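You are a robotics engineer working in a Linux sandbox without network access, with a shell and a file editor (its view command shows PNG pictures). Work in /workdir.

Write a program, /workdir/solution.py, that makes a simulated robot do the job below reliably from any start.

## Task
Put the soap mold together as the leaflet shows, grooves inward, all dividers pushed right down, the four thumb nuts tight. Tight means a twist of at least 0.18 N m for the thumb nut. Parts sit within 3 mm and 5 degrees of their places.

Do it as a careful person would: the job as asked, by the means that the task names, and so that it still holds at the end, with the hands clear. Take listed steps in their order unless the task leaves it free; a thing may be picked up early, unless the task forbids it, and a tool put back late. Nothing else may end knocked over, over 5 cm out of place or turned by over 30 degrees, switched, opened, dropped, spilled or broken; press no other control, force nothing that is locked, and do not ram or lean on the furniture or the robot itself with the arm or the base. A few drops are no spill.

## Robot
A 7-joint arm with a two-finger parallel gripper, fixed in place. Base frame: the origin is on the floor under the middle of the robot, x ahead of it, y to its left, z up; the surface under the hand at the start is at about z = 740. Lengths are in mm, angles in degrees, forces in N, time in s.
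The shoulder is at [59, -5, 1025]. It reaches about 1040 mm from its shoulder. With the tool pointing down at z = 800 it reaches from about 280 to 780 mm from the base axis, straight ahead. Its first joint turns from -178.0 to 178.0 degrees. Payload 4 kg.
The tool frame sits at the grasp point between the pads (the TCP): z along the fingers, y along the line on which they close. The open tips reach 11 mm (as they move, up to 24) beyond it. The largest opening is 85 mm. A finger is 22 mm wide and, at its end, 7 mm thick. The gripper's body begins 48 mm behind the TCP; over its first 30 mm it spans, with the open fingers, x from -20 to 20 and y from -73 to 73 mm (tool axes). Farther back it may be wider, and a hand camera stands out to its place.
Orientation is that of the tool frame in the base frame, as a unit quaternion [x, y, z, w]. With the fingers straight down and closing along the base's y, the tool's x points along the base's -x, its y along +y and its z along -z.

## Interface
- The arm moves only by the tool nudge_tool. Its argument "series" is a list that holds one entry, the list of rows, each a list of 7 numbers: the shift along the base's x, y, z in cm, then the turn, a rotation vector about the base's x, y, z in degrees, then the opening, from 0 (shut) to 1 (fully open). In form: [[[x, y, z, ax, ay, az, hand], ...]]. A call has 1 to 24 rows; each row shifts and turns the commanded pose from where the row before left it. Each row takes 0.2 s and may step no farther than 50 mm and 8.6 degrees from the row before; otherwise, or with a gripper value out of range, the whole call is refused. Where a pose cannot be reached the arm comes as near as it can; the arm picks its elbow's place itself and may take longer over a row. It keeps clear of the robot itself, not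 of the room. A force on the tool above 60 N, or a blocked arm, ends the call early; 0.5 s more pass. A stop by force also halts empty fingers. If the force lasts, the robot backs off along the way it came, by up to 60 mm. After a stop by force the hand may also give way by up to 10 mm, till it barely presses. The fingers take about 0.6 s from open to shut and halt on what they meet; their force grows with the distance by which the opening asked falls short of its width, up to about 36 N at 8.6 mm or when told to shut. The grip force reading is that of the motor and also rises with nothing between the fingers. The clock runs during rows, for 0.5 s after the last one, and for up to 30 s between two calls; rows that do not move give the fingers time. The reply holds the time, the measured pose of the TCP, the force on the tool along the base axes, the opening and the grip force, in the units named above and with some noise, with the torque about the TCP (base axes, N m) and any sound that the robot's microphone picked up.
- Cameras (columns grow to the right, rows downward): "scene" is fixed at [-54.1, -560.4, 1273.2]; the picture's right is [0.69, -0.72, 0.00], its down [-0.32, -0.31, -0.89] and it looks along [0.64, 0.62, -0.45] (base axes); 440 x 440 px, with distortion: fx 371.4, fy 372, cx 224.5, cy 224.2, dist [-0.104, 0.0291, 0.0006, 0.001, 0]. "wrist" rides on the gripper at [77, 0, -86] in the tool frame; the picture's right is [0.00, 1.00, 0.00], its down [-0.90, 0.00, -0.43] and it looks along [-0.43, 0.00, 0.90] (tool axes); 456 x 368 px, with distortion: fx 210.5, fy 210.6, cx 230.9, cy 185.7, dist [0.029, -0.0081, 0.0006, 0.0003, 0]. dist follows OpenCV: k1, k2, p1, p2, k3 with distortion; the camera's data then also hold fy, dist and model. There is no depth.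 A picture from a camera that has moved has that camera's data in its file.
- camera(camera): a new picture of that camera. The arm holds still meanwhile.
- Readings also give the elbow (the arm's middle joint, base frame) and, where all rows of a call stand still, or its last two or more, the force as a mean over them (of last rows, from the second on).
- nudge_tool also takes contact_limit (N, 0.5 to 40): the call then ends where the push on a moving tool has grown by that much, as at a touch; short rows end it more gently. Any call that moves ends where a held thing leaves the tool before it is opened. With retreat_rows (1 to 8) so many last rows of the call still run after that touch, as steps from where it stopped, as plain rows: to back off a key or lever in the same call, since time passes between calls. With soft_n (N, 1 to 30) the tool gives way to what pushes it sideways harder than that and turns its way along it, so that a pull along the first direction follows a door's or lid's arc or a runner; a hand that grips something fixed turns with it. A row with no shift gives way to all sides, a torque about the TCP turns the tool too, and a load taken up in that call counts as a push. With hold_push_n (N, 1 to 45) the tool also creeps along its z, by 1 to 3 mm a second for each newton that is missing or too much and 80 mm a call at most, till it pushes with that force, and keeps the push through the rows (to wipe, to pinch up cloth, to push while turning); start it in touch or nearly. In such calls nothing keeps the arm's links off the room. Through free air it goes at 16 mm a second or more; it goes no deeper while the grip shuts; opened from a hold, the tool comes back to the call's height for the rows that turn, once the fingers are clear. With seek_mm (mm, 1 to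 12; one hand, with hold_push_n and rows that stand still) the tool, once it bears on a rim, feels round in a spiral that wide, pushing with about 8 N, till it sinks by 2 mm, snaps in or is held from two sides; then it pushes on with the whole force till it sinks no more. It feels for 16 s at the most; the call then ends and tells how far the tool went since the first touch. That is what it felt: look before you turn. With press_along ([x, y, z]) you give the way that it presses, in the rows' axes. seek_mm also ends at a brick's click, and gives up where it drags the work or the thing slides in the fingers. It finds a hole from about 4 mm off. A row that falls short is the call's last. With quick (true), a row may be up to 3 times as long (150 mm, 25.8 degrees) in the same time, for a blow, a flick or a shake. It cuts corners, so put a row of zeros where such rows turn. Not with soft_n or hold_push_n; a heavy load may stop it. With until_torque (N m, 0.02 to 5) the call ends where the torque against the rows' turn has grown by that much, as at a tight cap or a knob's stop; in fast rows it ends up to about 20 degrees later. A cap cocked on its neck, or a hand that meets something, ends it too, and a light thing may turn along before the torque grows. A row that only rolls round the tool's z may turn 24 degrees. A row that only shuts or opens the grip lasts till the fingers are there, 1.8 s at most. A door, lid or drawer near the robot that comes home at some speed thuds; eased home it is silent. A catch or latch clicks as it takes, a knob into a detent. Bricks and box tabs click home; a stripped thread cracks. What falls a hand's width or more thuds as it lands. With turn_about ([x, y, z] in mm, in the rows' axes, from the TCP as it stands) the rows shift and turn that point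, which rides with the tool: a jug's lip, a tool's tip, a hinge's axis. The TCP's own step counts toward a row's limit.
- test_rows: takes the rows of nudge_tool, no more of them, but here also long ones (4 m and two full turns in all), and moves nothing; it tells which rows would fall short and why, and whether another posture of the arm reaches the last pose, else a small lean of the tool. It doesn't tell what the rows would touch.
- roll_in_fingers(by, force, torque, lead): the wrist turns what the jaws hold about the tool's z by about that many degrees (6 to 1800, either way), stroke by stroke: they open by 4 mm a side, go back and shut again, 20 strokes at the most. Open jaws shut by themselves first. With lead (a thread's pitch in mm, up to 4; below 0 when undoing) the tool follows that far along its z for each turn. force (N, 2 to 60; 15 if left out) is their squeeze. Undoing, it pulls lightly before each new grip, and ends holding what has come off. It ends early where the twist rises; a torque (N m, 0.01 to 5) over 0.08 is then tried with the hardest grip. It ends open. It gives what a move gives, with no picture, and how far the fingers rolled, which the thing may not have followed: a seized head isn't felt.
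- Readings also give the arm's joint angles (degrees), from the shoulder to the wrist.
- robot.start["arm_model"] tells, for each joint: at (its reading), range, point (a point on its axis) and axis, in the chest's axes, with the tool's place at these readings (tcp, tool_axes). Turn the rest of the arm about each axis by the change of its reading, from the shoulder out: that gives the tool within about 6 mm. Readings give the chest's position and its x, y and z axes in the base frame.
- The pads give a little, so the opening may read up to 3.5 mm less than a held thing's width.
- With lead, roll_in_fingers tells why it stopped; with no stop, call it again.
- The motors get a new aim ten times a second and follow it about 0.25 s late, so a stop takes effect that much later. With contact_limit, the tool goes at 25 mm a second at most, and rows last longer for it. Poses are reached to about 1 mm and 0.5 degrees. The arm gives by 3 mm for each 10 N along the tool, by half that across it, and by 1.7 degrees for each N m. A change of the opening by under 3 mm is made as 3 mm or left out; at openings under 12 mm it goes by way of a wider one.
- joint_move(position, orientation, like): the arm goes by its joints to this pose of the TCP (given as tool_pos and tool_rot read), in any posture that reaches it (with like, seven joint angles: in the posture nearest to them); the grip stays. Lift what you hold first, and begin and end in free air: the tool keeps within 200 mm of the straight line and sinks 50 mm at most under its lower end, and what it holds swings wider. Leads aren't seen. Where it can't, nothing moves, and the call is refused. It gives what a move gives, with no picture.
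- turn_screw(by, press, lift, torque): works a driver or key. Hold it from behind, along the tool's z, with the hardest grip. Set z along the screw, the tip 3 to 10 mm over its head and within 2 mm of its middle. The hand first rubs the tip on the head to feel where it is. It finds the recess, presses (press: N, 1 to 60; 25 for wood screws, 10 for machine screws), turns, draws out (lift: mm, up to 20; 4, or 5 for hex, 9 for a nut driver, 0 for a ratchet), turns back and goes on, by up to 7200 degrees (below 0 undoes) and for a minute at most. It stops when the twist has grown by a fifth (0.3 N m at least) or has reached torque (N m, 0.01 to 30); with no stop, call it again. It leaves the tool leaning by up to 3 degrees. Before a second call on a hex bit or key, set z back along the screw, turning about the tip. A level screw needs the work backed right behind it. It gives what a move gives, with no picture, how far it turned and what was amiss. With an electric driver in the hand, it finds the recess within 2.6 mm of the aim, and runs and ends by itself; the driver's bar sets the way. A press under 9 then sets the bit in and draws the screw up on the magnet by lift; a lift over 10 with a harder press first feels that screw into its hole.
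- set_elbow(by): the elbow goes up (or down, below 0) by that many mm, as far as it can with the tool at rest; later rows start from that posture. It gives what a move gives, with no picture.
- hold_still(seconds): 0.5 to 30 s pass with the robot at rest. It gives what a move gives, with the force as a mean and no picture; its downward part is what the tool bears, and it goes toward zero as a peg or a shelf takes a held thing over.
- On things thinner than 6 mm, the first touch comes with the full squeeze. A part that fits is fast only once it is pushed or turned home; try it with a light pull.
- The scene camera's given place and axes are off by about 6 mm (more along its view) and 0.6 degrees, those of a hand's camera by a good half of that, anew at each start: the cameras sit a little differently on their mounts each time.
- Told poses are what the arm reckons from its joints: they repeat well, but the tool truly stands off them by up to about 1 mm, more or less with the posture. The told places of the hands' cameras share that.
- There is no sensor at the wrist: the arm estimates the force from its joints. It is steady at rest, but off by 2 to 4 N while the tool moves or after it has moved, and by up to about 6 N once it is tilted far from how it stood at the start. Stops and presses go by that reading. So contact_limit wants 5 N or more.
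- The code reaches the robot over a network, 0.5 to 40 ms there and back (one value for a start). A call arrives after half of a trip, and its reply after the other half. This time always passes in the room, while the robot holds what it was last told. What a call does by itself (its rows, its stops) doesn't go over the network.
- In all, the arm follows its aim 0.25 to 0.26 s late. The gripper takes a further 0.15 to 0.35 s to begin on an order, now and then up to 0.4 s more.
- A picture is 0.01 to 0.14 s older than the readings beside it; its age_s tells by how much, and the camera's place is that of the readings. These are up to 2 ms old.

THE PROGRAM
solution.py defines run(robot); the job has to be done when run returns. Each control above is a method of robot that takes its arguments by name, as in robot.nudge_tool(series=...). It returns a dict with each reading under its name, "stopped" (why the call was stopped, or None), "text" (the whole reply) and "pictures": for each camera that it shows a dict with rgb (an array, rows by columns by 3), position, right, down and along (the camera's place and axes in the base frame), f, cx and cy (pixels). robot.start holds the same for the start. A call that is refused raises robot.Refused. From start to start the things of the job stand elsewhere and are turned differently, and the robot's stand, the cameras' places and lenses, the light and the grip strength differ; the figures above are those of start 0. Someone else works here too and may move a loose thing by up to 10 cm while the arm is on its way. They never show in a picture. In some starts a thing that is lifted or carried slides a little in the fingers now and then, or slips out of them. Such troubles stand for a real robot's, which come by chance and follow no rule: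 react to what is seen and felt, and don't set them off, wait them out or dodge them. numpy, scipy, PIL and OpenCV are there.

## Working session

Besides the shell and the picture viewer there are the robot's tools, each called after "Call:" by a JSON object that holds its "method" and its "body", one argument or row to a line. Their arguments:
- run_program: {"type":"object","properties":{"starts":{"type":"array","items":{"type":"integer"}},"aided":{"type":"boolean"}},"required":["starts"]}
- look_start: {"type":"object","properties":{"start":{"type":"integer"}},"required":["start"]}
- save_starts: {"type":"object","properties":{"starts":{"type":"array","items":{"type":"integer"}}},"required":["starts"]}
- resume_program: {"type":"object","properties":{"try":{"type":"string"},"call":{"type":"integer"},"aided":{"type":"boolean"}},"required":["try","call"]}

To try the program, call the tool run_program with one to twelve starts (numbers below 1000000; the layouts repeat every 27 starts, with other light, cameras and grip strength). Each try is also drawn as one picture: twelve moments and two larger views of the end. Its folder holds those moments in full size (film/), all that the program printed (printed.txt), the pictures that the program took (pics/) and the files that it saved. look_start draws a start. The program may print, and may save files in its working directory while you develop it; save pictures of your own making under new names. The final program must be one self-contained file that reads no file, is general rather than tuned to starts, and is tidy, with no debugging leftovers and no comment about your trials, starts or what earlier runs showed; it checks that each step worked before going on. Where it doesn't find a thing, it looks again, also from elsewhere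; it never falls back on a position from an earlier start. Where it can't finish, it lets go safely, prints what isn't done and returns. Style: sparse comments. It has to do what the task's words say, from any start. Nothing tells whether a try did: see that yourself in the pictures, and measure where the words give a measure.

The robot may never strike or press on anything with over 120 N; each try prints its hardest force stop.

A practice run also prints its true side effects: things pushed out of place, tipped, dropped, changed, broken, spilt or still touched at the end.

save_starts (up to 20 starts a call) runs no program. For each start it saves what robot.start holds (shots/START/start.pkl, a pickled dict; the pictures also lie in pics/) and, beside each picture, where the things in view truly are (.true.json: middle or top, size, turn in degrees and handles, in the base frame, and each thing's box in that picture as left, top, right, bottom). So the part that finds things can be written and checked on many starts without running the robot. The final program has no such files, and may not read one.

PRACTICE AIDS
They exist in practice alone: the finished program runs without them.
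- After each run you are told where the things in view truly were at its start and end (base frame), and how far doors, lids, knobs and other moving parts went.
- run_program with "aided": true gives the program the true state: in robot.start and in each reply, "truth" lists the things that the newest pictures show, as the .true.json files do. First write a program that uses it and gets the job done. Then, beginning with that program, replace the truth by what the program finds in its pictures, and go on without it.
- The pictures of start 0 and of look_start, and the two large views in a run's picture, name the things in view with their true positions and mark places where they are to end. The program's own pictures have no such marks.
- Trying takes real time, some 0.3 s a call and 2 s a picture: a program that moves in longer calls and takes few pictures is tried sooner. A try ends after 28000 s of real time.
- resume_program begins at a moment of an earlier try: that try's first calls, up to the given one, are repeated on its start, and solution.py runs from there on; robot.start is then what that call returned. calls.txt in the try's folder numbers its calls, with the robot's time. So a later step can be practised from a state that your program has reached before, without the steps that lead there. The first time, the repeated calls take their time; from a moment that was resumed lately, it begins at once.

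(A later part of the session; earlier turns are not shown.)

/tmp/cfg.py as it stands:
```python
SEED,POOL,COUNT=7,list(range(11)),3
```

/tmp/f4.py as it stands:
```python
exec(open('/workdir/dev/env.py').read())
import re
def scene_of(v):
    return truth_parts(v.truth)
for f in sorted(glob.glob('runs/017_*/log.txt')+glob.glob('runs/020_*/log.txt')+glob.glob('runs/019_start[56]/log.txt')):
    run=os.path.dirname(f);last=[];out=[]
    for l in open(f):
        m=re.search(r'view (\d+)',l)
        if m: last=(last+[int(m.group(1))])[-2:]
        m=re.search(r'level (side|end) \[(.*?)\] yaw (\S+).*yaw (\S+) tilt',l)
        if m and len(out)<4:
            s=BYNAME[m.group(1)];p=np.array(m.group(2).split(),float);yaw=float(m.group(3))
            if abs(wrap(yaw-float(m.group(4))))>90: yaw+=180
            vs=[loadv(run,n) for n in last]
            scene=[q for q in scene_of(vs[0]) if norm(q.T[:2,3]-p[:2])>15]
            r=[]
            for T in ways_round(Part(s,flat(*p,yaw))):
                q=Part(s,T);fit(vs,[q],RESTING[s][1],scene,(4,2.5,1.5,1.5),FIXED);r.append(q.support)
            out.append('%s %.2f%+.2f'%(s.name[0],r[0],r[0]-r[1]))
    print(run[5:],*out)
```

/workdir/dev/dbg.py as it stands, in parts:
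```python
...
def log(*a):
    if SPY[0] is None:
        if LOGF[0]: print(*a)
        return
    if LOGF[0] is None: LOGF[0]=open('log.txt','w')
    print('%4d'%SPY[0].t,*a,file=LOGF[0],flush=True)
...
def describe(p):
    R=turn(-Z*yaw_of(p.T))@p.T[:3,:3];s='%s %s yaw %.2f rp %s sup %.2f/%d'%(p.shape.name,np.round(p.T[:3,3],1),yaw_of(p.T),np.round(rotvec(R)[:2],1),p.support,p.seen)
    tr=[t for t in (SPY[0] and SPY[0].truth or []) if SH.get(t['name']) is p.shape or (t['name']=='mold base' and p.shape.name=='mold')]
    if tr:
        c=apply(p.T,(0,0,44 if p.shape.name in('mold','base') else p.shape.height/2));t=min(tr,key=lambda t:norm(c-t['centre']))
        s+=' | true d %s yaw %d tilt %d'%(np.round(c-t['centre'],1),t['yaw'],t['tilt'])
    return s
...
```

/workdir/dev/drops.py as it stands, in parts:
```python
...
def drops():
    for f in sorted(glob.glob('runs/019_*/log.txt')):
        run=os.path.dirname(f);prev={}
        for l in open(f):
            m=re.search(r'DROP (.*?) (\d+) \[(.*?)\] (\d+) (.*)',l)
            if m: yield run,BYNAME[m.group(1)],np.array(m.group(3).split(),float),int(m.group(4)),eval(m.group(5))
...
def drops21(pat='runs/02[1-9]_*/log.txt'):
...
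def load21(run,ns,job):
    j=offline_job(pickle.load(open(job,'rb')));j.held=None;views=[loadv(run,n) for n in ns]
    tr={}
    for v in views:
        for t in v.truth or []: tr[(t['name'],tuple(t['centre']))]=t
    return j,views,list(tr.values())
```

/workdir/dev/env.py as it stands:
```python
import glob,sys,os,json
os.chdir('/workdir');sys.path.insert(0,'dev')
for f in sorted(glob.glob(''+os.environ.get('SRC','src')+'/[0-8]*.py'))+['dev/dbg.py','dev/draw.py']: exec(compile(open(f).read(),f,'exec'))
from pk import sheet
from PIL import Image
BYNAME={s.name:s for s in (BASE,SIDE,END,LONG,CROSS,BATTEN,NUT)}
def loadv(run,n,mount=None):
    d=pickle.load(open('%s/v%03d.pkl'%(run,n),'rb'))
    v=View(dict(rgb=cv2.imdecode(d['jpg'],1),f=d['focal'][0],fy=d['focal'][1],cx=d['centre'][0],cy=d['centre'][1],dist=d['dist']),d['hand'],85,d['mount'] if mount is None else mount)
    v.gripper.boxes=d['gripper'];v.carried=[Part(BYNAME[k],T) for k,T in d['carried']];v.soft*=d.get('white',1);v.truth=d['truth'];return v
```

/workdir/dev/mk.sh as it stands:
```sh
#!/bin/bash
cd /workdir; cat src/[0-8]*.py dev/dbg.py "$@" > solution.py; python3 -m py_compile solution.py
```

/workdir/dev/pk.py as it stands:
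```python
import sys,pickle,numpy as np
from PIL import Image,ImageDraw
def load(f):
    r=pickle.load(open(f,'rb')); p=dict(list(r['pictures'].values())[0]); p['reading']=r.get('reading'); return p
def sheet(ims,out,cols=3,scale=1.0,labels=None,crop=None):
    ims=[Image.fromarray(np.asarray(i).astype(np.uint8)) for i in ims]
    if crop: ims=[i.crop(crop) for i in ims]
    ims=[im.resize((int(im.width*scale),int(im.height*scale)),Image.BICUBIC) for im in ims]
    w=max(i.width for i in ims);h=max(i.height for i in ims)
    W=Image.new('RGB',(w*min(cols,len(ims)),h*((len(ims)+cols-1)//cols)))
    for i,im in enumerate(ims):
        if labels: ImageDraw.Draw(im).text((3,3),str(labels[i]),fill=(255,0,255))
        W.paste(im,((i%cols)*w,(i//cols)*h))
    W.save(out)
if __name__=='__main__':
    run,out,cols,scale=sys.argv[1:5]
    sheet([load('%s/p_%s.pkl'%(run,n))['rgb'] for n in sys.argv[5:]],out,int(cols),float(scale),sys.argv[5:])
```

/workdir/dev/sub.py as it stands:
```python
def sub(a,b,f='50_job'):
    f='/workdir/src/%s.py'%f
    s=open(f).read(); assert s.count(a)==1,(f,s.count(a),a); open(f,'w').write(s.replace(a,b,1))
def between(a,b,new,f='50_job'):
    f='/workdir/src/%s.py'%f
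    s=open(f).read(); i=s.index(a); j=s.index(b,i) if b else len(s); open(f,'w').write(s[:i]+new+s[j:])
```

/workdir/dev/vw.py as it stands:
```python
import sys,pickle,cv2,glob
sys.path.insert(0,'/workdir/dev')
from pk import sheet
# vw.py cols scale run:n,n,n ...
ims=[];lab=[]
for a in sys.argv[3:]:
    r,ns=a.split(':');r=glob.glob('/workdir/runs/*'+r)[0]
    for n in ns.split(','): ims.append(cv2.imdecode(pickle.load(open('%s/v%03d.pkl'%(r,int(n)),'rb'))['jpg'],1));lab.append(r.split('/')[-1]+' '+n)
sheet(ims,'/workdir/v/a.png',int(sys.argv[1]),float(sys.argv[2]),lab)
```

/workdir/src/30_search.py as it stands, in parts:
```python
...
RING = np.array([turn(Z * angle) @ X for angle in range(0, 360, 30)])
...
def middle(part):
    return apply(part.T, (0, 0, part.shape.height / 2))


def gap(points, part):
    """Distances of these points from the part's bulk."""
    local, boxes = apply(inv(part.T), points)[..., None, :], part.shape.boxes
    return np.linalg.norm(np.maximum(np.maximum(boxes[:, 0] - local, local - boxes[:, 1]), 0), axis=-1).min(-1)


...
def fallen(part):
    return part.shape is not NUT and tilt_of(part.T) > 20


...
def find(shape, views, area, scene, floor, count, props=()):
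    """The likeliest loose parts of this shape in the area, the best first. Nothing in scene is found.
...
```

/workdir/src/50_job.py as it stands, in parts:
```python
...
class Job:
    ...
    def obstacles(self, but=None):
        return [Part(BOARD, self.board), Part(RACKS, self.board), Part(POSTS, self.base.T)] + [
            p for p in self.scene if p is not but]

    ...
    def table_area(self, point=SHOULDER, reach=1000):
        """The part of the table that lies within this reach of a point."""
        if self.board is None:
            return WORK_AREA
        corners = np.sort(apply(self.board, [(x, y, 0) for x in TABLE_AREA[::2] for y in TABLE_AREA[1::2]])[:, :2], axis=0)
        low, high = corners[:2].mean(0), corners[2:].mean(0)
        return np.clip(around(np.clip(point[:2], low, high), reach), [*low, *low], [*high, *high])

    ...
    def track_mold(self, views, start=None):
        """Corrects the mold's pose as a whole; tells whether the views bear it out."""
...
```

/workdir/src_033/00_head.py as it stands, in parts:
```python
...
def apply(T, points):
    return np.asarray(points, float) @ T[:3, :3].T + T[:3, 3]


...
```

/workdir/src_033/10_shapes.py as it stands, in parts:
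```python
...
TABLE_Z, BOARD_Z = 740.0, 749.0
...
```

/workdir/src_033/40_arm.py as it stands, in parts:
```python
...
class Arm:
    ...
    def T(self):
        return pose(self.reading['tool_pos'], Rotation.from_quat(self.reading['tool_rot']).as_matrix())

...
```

```bash
cd /workdir && cat > /tmp/t1.py <<'EOF'
exec(open('/workdir/dev/drops.py').read())
old=poise
def poise(p,props):
    r=old(p,props)
    if p.support>0.7:
        pts=apply(p.T,p.shape.points)
        print(describe(p), 'poise',r,'lowest',pts[:,2].min(),middle(p))
        for q in props:
            g=gap(pts,q);w=apply(q.T,q.shape.points);h=gap(w,p)
            if min(g.min(),h.min())<15: print('   ',q.shape.name,np.round(q.T[:3,3]),'%.1f %.1f'%(g.min(),h.min()),np.round(pts[g.argmin()]-middle(p)),np.round(w[h.argmin()]-middle(p)))
    return r
for run,shape,at,ns,job in drops21("runs/033_start500/log.txt"):
    if ns[0]==69:
        j,views,tr=load21(run,ns,job);j.track_mold(views)
        find(shape,views,j.table_area(at,220),j.scene,j.floor,1,j.obstacles())
EOF
python3 /tmp/t1.py; python3 dev/vw.py 2 1.5 033_start500:69,70,71,72
```

```text
long divider [638.1  71.3 780. ] yaw 89.84 rp [107.3   0.1] sup 0.74/170 poise 1.0 lowest 764.4745514397698 [659.62  71.28 773.27]
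    studs [600.  47. 749.] 7.6 67.8 [ 22. 102.  -5.] [ 30. 104.  64.]
    base [600.  47. 749.] 0.0 0.0 [  21. -112.   -8.] [22. 86. -6.]
    side [694.  48. 766.] 1.3 1.8 [  22. -112.   -5.] [  23. -113.   -6.]
    end [600. 163. 766.] 0.0 0.0 [22. 92. -5.] [21. 97. -8.]
    long divider [628.  47. 765.] 7.4 7.5 [-22.  88.   5.] [-29.  89.   6.]
long divider [636.6  43.4 765.9] yaw 89.68 rp [89.2  0.2] sup 0.91/157 poise 1.0 lowest 763.2953347733016 [659.13  43.29 766.24]
    board [565.  46. 749.] 14.3 55.4 [-22. 112.  -3.] [ 76. 111. -17.]
    studs [600.  47. 749.] 12.5 69.1 [  22. -113.    0.] [  31. -123.   71.]
    base [600.  47. 749.] 0.0 0.0 [  22. -112.   -1.] [ -21. -107.    1.]
    side [694.  48. 766.] 1.5 1.5 [  22. -102.    3.] [  23. -105.    2.]
    end [600. 163. 766.] 1.5 1.5 [-22. 113.  -0.] [-19. 115.  -0.]
    end [599. -67. 766.] 0.0 0.0 [  22. -107.    3.] [  21. -106.   -1.]
    long divider [628.  47. 765.] 6.8 6.8 [-22. 112.   1.] [-29. 111.  -0.]
long divider [636.7  37.3 764.5] yaw 89.65 rp [87.3  0.3] sup 0.77/169 poise 1.0 lowest 761.8447293247807 [659.17  37.15 765.57]
    board [565.  46. 749.] 12.8 55.2 [-22. 112.  -4.] [ 76. 112. -17.]
    studs [600.  47. 749.] 8.6 68.3 [  22. -113.    1.] [  30. -118.   71.]
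    base [600.  47. 749.] 0.0 0.0 [  22. -112.   -0.] [ -21. -100.    2.]
    side [694.  48. 766.] 1.4 1.4 [  22. -113.    2.] [  23. -112.    2.]
    end [600. 163. 766.] 7.6 7.6 [-20. 113.   0.] [-19. 121.   0.]
    end [599. -67. 766.] 0.0 0.0 [  22. -102.    4.] [ -23. -110.    0.]
    long divider [628.  47. 765.] 6.9 6.9 [-22. 112.   0.] [-29. 112.   0.]
long divider [642.4  44.3 746.3] yaw 89.87 rp [62.9  0. ] sup 0.88/139 poise 1.0 lowest 744.4362671614479 [662.48  44.21 756.53]
    board [565.  46. 749.] 0.0 54.3 [ -19. -111.  -12.] [ 73. 110.  -8.]
    studs [600.  47. 749.] 12.5 69.8 [  20. -113.   10.] [  28. -124.   80.]
    base [600.  47. 749.] 0.0 0.0 [  21. -112.    9.] [  18. -108.   11.]
    side [694.  48. 766.] 1.0 0.3 [21. 78.  8.] [  20. -105.   10.]
    end [600. 163. 766.] 0.6 0.6 [ 21. 113.  10.] [ 18. 114.   9.]
    end [599. -67. 766.] 0.0 0.0 [  19. -112.   12.] [  17. -107.    9.]
long divider [637.   95.9 766.1] yaw 89.46 rp [89.9  0.5] sup 0.73/166 poise 1.0 lowest 762.8463631423741 [659.5   95.73 766.09]
    board [565.  46. 749.] 13.8 54.4 [-20. 113.  -3.] [ 76. 113. -17.]
    studs [600.  47. 749.] 6.8 70.1 [23. 83. -3.] [30. 79. 71.]
    base [600.  47. 749.] 0.0 0.0 [  21. -112.   -1.] [ 22. 101.   1.]
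    side [694.  48. 766.] 2.0 2.0 [  21. -112.    3.] [  23. -113.    1.]
    end [600. 163. 766.] 0.0 0.0 [23. 69.  1.] [21. 72. -1.]
    long divider [628.  47. 765.] 6.5 6.5 [ -24. -111.   -1.] [ -30. -113.   -1.]
long divider [636.9  83.7 773.2] yaw 89.77 rp [98.5  0.2] sup 0.72/159 poise 1.0 lowest 764.1821568386345 [659.13  83.63 769.9 ]
    studs [600.  47. 749.] 7.5 69.1 [23. 92. -2.] [30. 91. 67.]
    base [600.  47. 749.] 0.0 0.0 [  22. -112.   -5.] [22. 73. -3.]
    side [694.  48. 766.] 1.6 1.9 [  22. -112.   -1.] [  24. -110.   -3.]
    end [600. 163. 766.] 0.0 0.0 [23. 83. -2.] [21. 84. -4.]
    long divider [628.  47. 765.] 6.5 6.5 [-22.  74.   1.] [-29.  77.   1.]
long divider [643.9  96.5 744. ] yaw 89.77 rp [59.6  0.2] sup 0.78/132 poise 1.0 lowest 741.8653681206642 [663.33  96.49 755.38]
    board [565.  46. 749.] 0.0 53.8 [ -19. -111.  -13.] [ 72. 112.  -6.]
    studs [600.  47. 749.] 5.5 69.2 [21. 83.  9.] [26. 78. 82.]
    base [600.  47. 749.] 0.0 0.0 [  20. -112.   10.] [ 19. 100.  12.]
    side [694.  48. 766.] 0.4 0.3 [  19. -113.   11.] [  20. -109.   11.]
    end [600. 163. 766.] 0.0 0.0 [19. 69. 13.] [17. 71. 10.]
long divider [641.9  86.6 747.5] yaw 89.80 rp [64.7  0.2] sup 0.90/124 poise 1.0 lowest 745.3479523586125 [662.19  86.52 757.11]
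    board [565.  46. 749.] 0.0 54.2 [ -20. -111.  -11.] [ 73. 112.  -8.]
    studs [600.  47. 749.] 5.9 69.1 [22. 92.  8.] [27. 88. 80.]
    base [600.  47. 749.] 0.0 0.0 [  21. -112.    8.] [ 20. 110.  10.]
    side [694.  48. 766.] 0.5 0.5 [  20. -113.    9.] [  21. -109.   10.]
    end [600. 163. 766.] 0.0 0.0 [20. 78. 11.] [18. 81.  8.]
long divider [619.7  35.9 735.6] yaw 90.54 rp [28.7  2.4] sup 0.83/15 poise 1.0 lowest 729.8170161689 [630.49  36.88 755.35]
    board [565.  46. 749.] 0.0 95.7 [-12. -79. -15.] [105.  24.  -6.]
    base [600.  47. 749.] 0.0 0.0 [  -2. -113.   -4.] [   7. -100.   12.]
    end [600. 163. 766.] 7.2 7.4 [  9. 114.  15.] [ 10. 121.  11.]
    end [599. -67. 766.] 0.0 0.0 [  14. -106.   23.] [   6. -110.   10.]
    long divider [628.  47. 765.] 4.5 2.5 [  4. 113.   8.] [  -1. -101.   10.]
long divider [617.7  80.8 727.6] yaw 83.72 rp [26.9  0.1] sup 0.85/18 poise 1.0 lowest 726.5198318188121 [627.83  79.72 747.68]
    board [565.  46. 749.] 0.0 85.4 [ -13. -112.   -6.] [108. 109.   1.]
    base [600.  47. 749.] 0.0 0.2 [  2. -89.  19.] [20. 77. 20.]
    end [600. 163. 766.] 0.0 0.0 [21. 81. 19.] [19. 88. 18.]
    long divider [628.  47. 765.] 0.0 0.0 [  -0. -112.   19.] [ -2. -82.  17.]
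long divider [645.1  47.3 742.2] yaw 89.95 rp [56.5 -0. ] sup 0.81/123 poise 1.0 lowest 740.4087720773895 [663.86  47.3  754.58]
    board [565.  46. 749.] 0.0 54.0 [ -18. -111.  -14.] [  71. -110.   -6.]
    studs [600.  47. 749.] 14.6 70.1 [ 19. 113.  12.] [ 27. 126.  82.]
    base [600.  47. 749.] 0.0 0.0 [  20. -112.   11.] [  17. -111.   13.]
    side [694.  48. 766.] 0.5 0.0 [20. 59. 11.] [  19. -108.   12.]
    end [600. 163. 766.] 0.0 0.0 [ 19. 113.  12.] [ 17. 111.  11.]
    end [599. -67. 766.] 0.0 0.0 [  18. -112.   14.] [  16. -110.   11.]
long divider [655.4  36.5 731.8] yaw 89.48 rp [38.2  0.6] sup 0.85/142 poise 1.0 lowest 729.3921153934401 [669.35  36.54 749.44]
    board [565.  46. 749.] 0.0 52.2 [  -5. -113.   -8.] [ 66. 113.  -0.]
    studs [600.  47. 749.] 6.7 68.1 [  14. -113.   16.] [  19. -118.   88.]
    base [600.  47. 749.] 0.0 0.0 [  15. -107.   18.] [  11. -100.   18.]
    side [694.  48. 766.] 0.0 0.0 [ 15. 113.  16.] [ 15. 110.  16.]
    end [600. 163. 766.] 8.2 8.2 [ 12. 113.  17.] [ 12. 121.  16.]
    end [599. -67. 766.] 0.0 0.0 [  15. -107.   18.] [  10. -109.   16.]
long divider [658.9  31.4 728.2] yaw 83.04 rp [32.9 12.7] sup 0.76/18 poise 1.0 lowest 701.9152604524872 [671.63  34.11 746.55]
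    board [565.  46. 749.] 0.0 37.8 [22. 69.  2.] [ 64. 110.   2.]
    base [600.  47. 749.] 0.0 0.0 [13. -9. 20.] [-15. -97.  21.]
    side [694.  48. 766.] 0.0 0.0 [ 12. -18.  22.] [12. -3. 20.]
    end [599. -67. 766.] 0.0 0.0 [   1. -106.   43.] [ -16. -107.   19.]
long divider [646.3  43.2 740.6] yaw 90.10 rp [54.1 -0.2] sup 0.84/153 poise 1.0 lowest 738.5236728534658 [664.52  43.19 753.77]
    board [565.  46. 749.] 0.0 53.5 [-18. 113. -13.] [  71. -111.   -5.]
    studs [600.  47. 749.] 11.2 70.1 [  19. -113.   12.] [  26. -123.   83.]
    base [600.  47. 749.] 0.0 0.0 [  20. -112.   11.] [  17. -105.   13.]
    side [694.  48. 766.] 0.4 0.0 [19. 59. 12.] [ 18. -80.  13.]
    end [600. 163. 766.] 1.7 1.6 [ 18. 113.  13.] [ 16. 115.  12.]
    end [599. -67. 766.] 0.0 0.0 [  17. -107.   14.] [  15. -106.   12.]
long divider [675.6  29.5 724.2] yaw 89.52 rp [9.9 0.5] sup 0.78/138 poise 1.0 lowest 722.7718270385571 [679.47  29.72 746.34]
    board [565.  46. 749.] 0.0 51.7 [   0. -113.   -5.] [ 56. 115.   3.]
    studs [600.  47. 749.] 4.3 67.6 [   5. -111.   23.] [   9. -112.   91.]
    base [600.  47. 749.] 0.0 0.0 [   2. -113.    6.] [  1. -93.  21.]
    side [694.  48. 766.] 0.0 0.0 [   5. -111.   23.] [  5. 112.  19.]
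    end [600. 163. 766.] 14.9 14.9 [  3. 113.  20.] [  6. 128.  19.]
    end [599. -67. 766.] 0.0 0.0 [   5. -102.   23.] [   4. -103.   19.]
long divider [571.9 -24.7 808.5] yaw 58.86 rp [-88.   16.5] sup 0.77/391 poise 0.6 lowest 766.3901255899332 [552.76 -12.91 808.82]
    studs [600.  47. 749.] 15.7 0.0 [-62. -59.  30.] [-44. -66.  28.]
    base [600.  47. 749.] 0.0 41.4 [ 73.  77. -42.] [-35.  27. -42.]
    side [508.  49. 767.] 5.8 6.0 [-32. -10.   8.] [-36. -13.   3.]
    end [599. -67. 766.] 11.0 11.1 [ -1. -45.  12.] [ -2. -50.   2.]
    long divider [628.  47. 765.] 0.0 1.4 [ 73.  78. -38.] [ 73.  77. -43.]
long divider [561.8  45.1 786.3] yaw 58.69 rp [87.5 16.8] sup 0.75/334 poise 1.0 lowest 743.5453001131123 [581.15  33.63 786.85]
    board [565.  46. 749.] 0.0 80.0 [ 68.  69. -38.] [154.  81. -38.]
    base [600.  47. 749.] 0.0 29.4 [ 45.  31. -21.] [ 34. 124. -20.]
    side [508.  49. 767.] 4.7 4.7 [-62. -59.  29.] [-64. -59.  25.]
    end [599. -67. 766.] 11.6 11.5 [-28. -90.  34.] [-30. -96.  24.]
    long divider [628.  47. 765.] 0.0 0.0 [ 45.  31. -21.] [ 45.  44. -21.]
```

View /workdir/v/a.png

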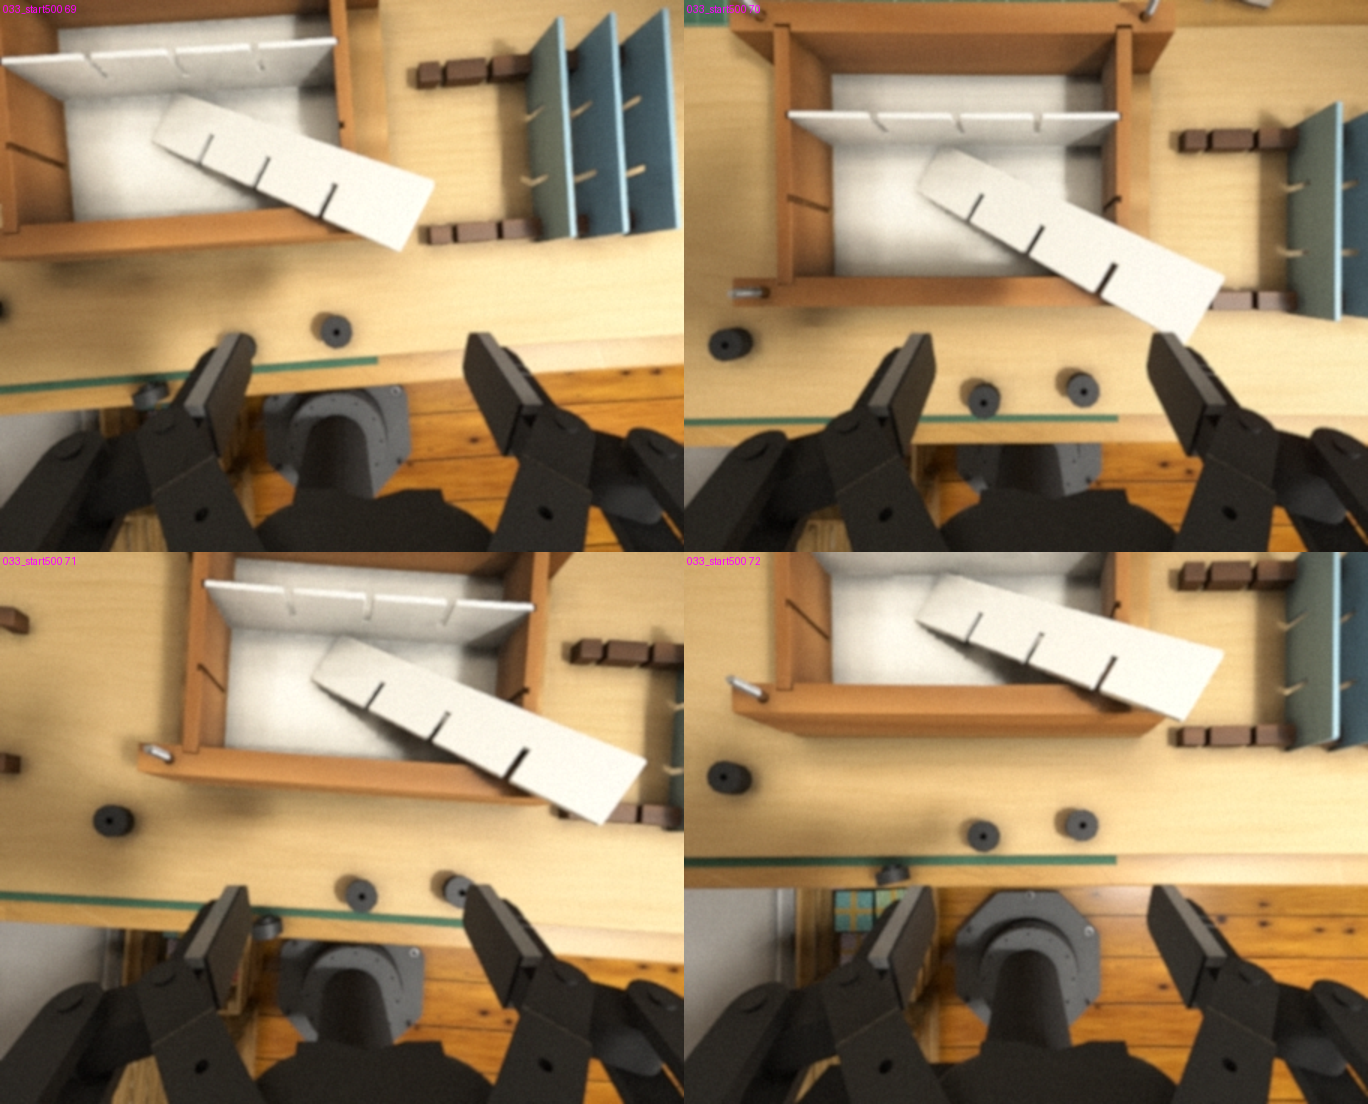

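```bash
cd /workdir && python3 - <<'EOF'
exec(open('dev/sub.py').read())
between('def poise(part, props):','def fallen(part):','''def poise(part, props):
    """A factor against a part that is not borne by the table or the props, if given, on all sides of its middle."""
    if not props:
        return 1.0
    own, theirs = apply(part.T, part.shape.points), np.vstack([apply(p.T, p.shape.points) for p in props])
    feet = np.r_[own[np.min([own[:, 2] - TABLE_Z] + [gap(own, p) for p in props], axis=0) < 5], theirs[gap(theirs, part) < 3]]
    return 1.0 if len(feet) and ((feet - middle(part)) @ RING.T).max(0).min() > -6 else 0.6


''','30_search')
EOF
cat dev/sub.py; sed -n '/^def poise/,/^def about/p' src/30_search.py
```

```text
def sub(a,b,f='50_job'):
    f='/workdir/src/%s.py'%f
    s=open(f).read(); assert s.count(a)==1,(f,s.count(a),a); open(f,'w').write(s.replace(a,b,1))
def between(a,b,new,f='50_job'):
    f='/workdir/src/%s.py'%f
    s=open(f).read(); i=s.index(a); j=s.index(b,i) if b else len(s); open(f,'w').write(s[:i]+new+s[j:])
def poise(part, props):
    """A factor against a part that is not borne by the table or the props, if given, on all sides of its middle."""
    if not props:
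        return 1.0
    own, theirs = apply(part.T, part.shape.points), np.vstack([apply(p.T, p.shape.points) for p in props])
    feet = np.r_[own[np.min([own[:, 2] - TABLE_Z] + [gap(own, p) for p in props], axis=0) < 5], theirs[gap(theirs, part) < 3]]
    return 1.0 if len(feet) and ((feet - middle(part)) @ RING.T).max(0).min() > -6 else 0.6


def fallen(part):
    return part.shape is not NUT and tilt_of(part.T) > 20


def about_middle(shape, vector):
```

```bash
cd /workdir && for s in 502 503 508; do grep -E "fallen|near (end|side)|DROPPED" runs/033_start$s/log.txt | tail -14 | cut -c1-130; echo; done
```

```text
2565   near end [ 837.7 -238.8  743.2] yaw 90.62 rp [55.1 -1.3] sup 0.38/269 | true d [ 216.2 -394.9  -56.9] yaw 0 tilt 17
2565     fallen end [ 820.7 -226.1  787.5] yaw -84.57 rp [-69.1  12.6] sup 0.66/314 | true d [ 201.9 -382.1  -17.9] yaw 0 tilt 17 
2581   near end [ 823.9 -225.4  783.9] yaw -85.99 rp [-72.9  11.3] sup 0.56/325 | true d [ 205.5 -381.4  -22.8] yaw 0 tilt 17
2581     fallen end [ 820.7 -226.   795. ] yaw -81.65 rp [-70.3  22.5] sup 0.70/310 | true d [ 202.3 -382.   -11.7] yaw 0 tilt 17 
2600   near end [ 819.4 -226.2  796.5] yaw -80.20 rp [-68.5  24.1] sup 0.58/338 | true d [ 200.9 -382.1   -9.7] yaw 0 tilt 17
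2600     fallen end [ 821.6 -209.4  789.4] yaw -84.79 rp [-71.2  13.4] sup 0.66/313 | true d [ 203.1 -365.3  -16.7] yaw 0 tilt 17 
2641   near end [ 737.8 -218.1  791.1] yaw -84.60 rp [-72.   14.4] sup 0.19/185 | true d [ 119.4 -374.   -15.4] yaw 0 tilt 17
2641     fallen end [ 837.7 -222.4  744.1] yaw -89.82 rp [-57.8   0. ] sup 0.63/193 | true d [ 216.8 -378.4  -56.9] yaw 0 tilt 17 
2657   near end [ 836.8 -219.7  745.7] yaw -90.71 rp [-56.5  -2.2] sup 0.45/153 | true d [ 215.5 -375.4  -54.9] yaw 0 tilt 17
2657     fallen end [ 830.2 -213.7  760.9] yaw -91.75 rp [-70.7  -4.9] sup 0.69/308 | true d [ 211.5 -369.7  -44.8] yaw 0 tilt 17 
2702   near end [ 937.9 -217.   763. ] yaw -91.17 rp [-70.8  -4.5] sup 0.20/113 | true d [ 319.2 -372.8  -42.6] yaw 0 tilt 17
2702     fallen end [ 813.4 -200.8  811.3] yaw -90.64 rp [-71.1  -2. ] sup 0.69/314 | true d [ 194.6 -356.8    5.6] yaw 0 tilt 17 
2721   near end [ 817.9 -203.4  804.8] yaw -91.03 rp [-73.3  -3. ] sup 0.66/314 | true d [ 199.4 -359.4   -1.7] yaw 0 tilt 17
2721     fallen end [ 814.7 -182.5  815.2] yaw -90.38 rp [-73.1  -1.2] sup 0.71/316 | true d [ 196.3 -338.5    8.7] yaw 0 tilt 17 

 320   near end [ 721.6 -110.5  791.5] yaw -86.73 rp [-72.4   8.4] sup 0.63/314 | true d [ 149.1 -233.4  -14.8] yaw 2 tilt 17
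 320     fallen end [ 719.  -116.3  799.9] yaw -94.41 rp [-71.3 -11.8] sup 0.69/318 | true d [ 146.4 -239.3   -6.2] yaw 2 tilt 17 
 363   near end [ 719.5 -116.7  798.8] yaw -93.92 rp [-71.6 -10.7] sup 0.66/313 | true d [ 147.  -239.7   -7.3] yaw 2 tilt 17
 363     fallen end [ 717.3 -130.6  805.8] yaw -94.92 rp [-71.3 -13.3] sup 0.69/318 | true d [ 144.8 -253.6   -0.3] yaw 2 tilt 17 
 407   near end [ 719.5 -115.6  797.6] yaw -93.70 rp [-71.7 -10.2] sup 0.70/318 | true d [ 146.9 -238.6   -8.5] yaw 2 tilt 17
 407     fallen end [ 718.2 -130.   801.8] yaw -93.98 rp [-71.6 -10.9] sup 0.69/318 | true d [ 145.6 -253.    -4.4] yaw 2 tilt 17 
 450   near end [ 719.8 -115.1  797.2] yaw -93.76 rp [-71.6 -10.4] sup 0.66/316 | true d [ 147.2 -238.    -8.9] yaw 2 tilt 17
 450     fallen end [ 719.7 -119.2  797.6] yaw -93.61 rp [-71.7 -10. ] sup 0.66/320 | true d [ 147.1 -242.2   -8.5] yaw 2 tilt 17 
 493   near end [ 719.8 -115.   797.3] yaw -93.89 rp [-71.7 -10.6] sup 0.66/315 | true d [ 147.3 -238.    -8.9] yaw 2 tilt 17
 493     fallen end [ 716.6 -129.2  807.5] yaw -95.64 rp [-70.8 -15. ] sup 0.67/318 | true d [ 144.  -252.2    1.3] yaw 2 tilt 17 
 538   near end [ 720.1 -115.4  797.3] yaw -93.78 rp [-72.  -10.7] sup 0.67/313 | true d [ 147.5 -238.3   -9. ] yaw 2 tilt 17
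 538     fallen end [ 719.1 -129.9  800.4] yaw -93.96 rp [-71.7 -10.9] sup 0.66/318 | true d [ 146.6 -252.8   -5.8] yaw 2 tilt 17 
 582   near end [ 719.5 -115.8  797.8] yaw -93.85 rp [-71.7 -10.7] sup 0.66/314 | true d [ 146.9 -238.8   -8.4] yaw 2 tilt 17
 582     fallen end [ 719.3 -118.6  798.5] yaw -93.90 rp [-71.7 -10.8] sup 0.66/318 | true d [ 146.7 -241.5   -7.7] yaw 2 tilt 17 

 306   near end [ 718.6 -183.9  796.6] yaw -90.31 rp [-75.4  -0.7] sup 0.37/152 | true d [ 140.4 -187.9  -31.8] yaw -1 tilt 0
 306     fallen end [ 720.5 -208.8  791.6] yaw -90.67 rp [-72.8  -1.8] sup 0.68/312 | true d [ 142.  -212.8  -35.7] yaw -1 tilt 0 
 352   near end [ 719.5 -205.8  793.8] yaw -91.80 rp [-72.3  -4.7] sup 0.66/314 | true d [ 140.9 -209.9  -33.4] yaw -1 tilt 0
 352     fallen end [ 713.4 -194.6  812.9] yaw -92.68 rp [-72.2  -7.1] sup 0.70/320 | true d [ 134.9 -198.6  -14.3] yaw -1 tilt 0 
 396   near end [ 719.4 -206.   795.3] yaw -92.30 rp [-72.6  -6.4] sup 0.68/314 | true d [ 140.9 -210.   -32. ] yaw -1 tilt 0
 396     fallen end [ 713.8 -193.9  813.3] yaw -92.56 rp [-72.4  -7. ] sup 0.69/320 | true d [ 135.2 -197.9  -14. ] yaw -1 tilt 0 
 441   near end [ 719.4 -204.7  794.8] yaw -93.12 rp [-72.2  -8.4] sup 0.70/316 | true d [ 140.9 -208.7  -32.4] yaw -1 tilt 0
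 441     fallen end [ 713.8 -193.8  812.5] yaw -92.58 rp [-72.3  -6.9] sup 0.69/320 | true d [ 135.3 -197.9  -14.8] yaw -1 tilt 0 
 485   near end [ 719.4 -204.3  794.8] yaw -93.22 rp [-72.2  -8.8] sup 0.66/318 | true d [ 140.8 -208.4  -32.4] yaw -1 tilt 0
 485     fallen end [ 712.7 -197.1  816. ] yaw -88.85 rp [-72.5   3.2] sup 0.70/314 | true d [ 134.2 -201.1  -11.2] yaw -1 tilt 0 
 530   near end [ 719.9 -204.6  793.5] yaw -93.34 rp [-72.1  -9. ] sup 0.68/318 | true d [ 141.4 -208.6  -33.8] yaw -1 tilt 0
 530     fallen end [ 719.8 -208.9  793.8] yaw -87.91 rp [-72.4   5.8] sup 0.68/318 | true d [ 141.3 -212.9  -33.5] yaw -1 tilt 0 
 573   near end [ 719.4 -203.9  794.6] yaw -93.09 rp [-72.2  -8.4] sup 0.66/315 | true d [ 140.9 -207.9  -32.7] yaw -1 tilt 0
 573     fallen end [ 720.2 -189.   792. ] yaw -87.71 rp [-72.4   6.4] sup 0.69/314 | true d [ 141.7 -193.1  -35.3] yaw -1 tilt 0 
```

```bash
cd /workdir && python3 - <<'EOF'
exec(open('dev/sub.py').read())
sub('''    """A factor against a part that is not borne by the table or the props, if given, on all sides of its middle."""
    if not props:
''','''    """A factor against a part that is neither plainly seen nor borne on all sides by the table or the props, if given."""
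    if not props or part.support > 0.8 and part.seen > 2 * part.shape.length:
''','30_search')
EOF
(python3 dev/f4.py 0 1 019_start17:23 033_start500:69 > /tmp/o0 2>&1 & python3 dev/f4.py 0 1 $(grep -E "033_start50[238]" /tmp/n0 /tmp/n1 | sed -E 's/^[^:]*://' | awk '{print $1":"$2}') > /tmp/o1 2>&1; wait); cat /tmp/o0 /tmp/o1; dev/mk.sh /tmp/cfg.py dev/e12.py
```

```text
019_start17 23 side OK  e 0.8 tilt 8/8 yaw 45/45 sup 0.89/906 m 0.89 t 70
033_start500 69 long  OK  e 0.8 tilt 91/90 yaw 59/59 sup 0.77/541 m 0.77 t 56
033_start502 51 end OK  e 1.3 tilt 16/17 yaw 0/0 sup 0.76/585 m 0.76 t 46
033_start503 38 end OK  e 1.1 tilt 17/17 yaw 2/2 sup 0.84/574 m 0.84 t 47
033_start508 38 end OK  e 1.2 tilt 1/0 yaw -1/-1 sup 0.86/500 m 0.86 t 38
```

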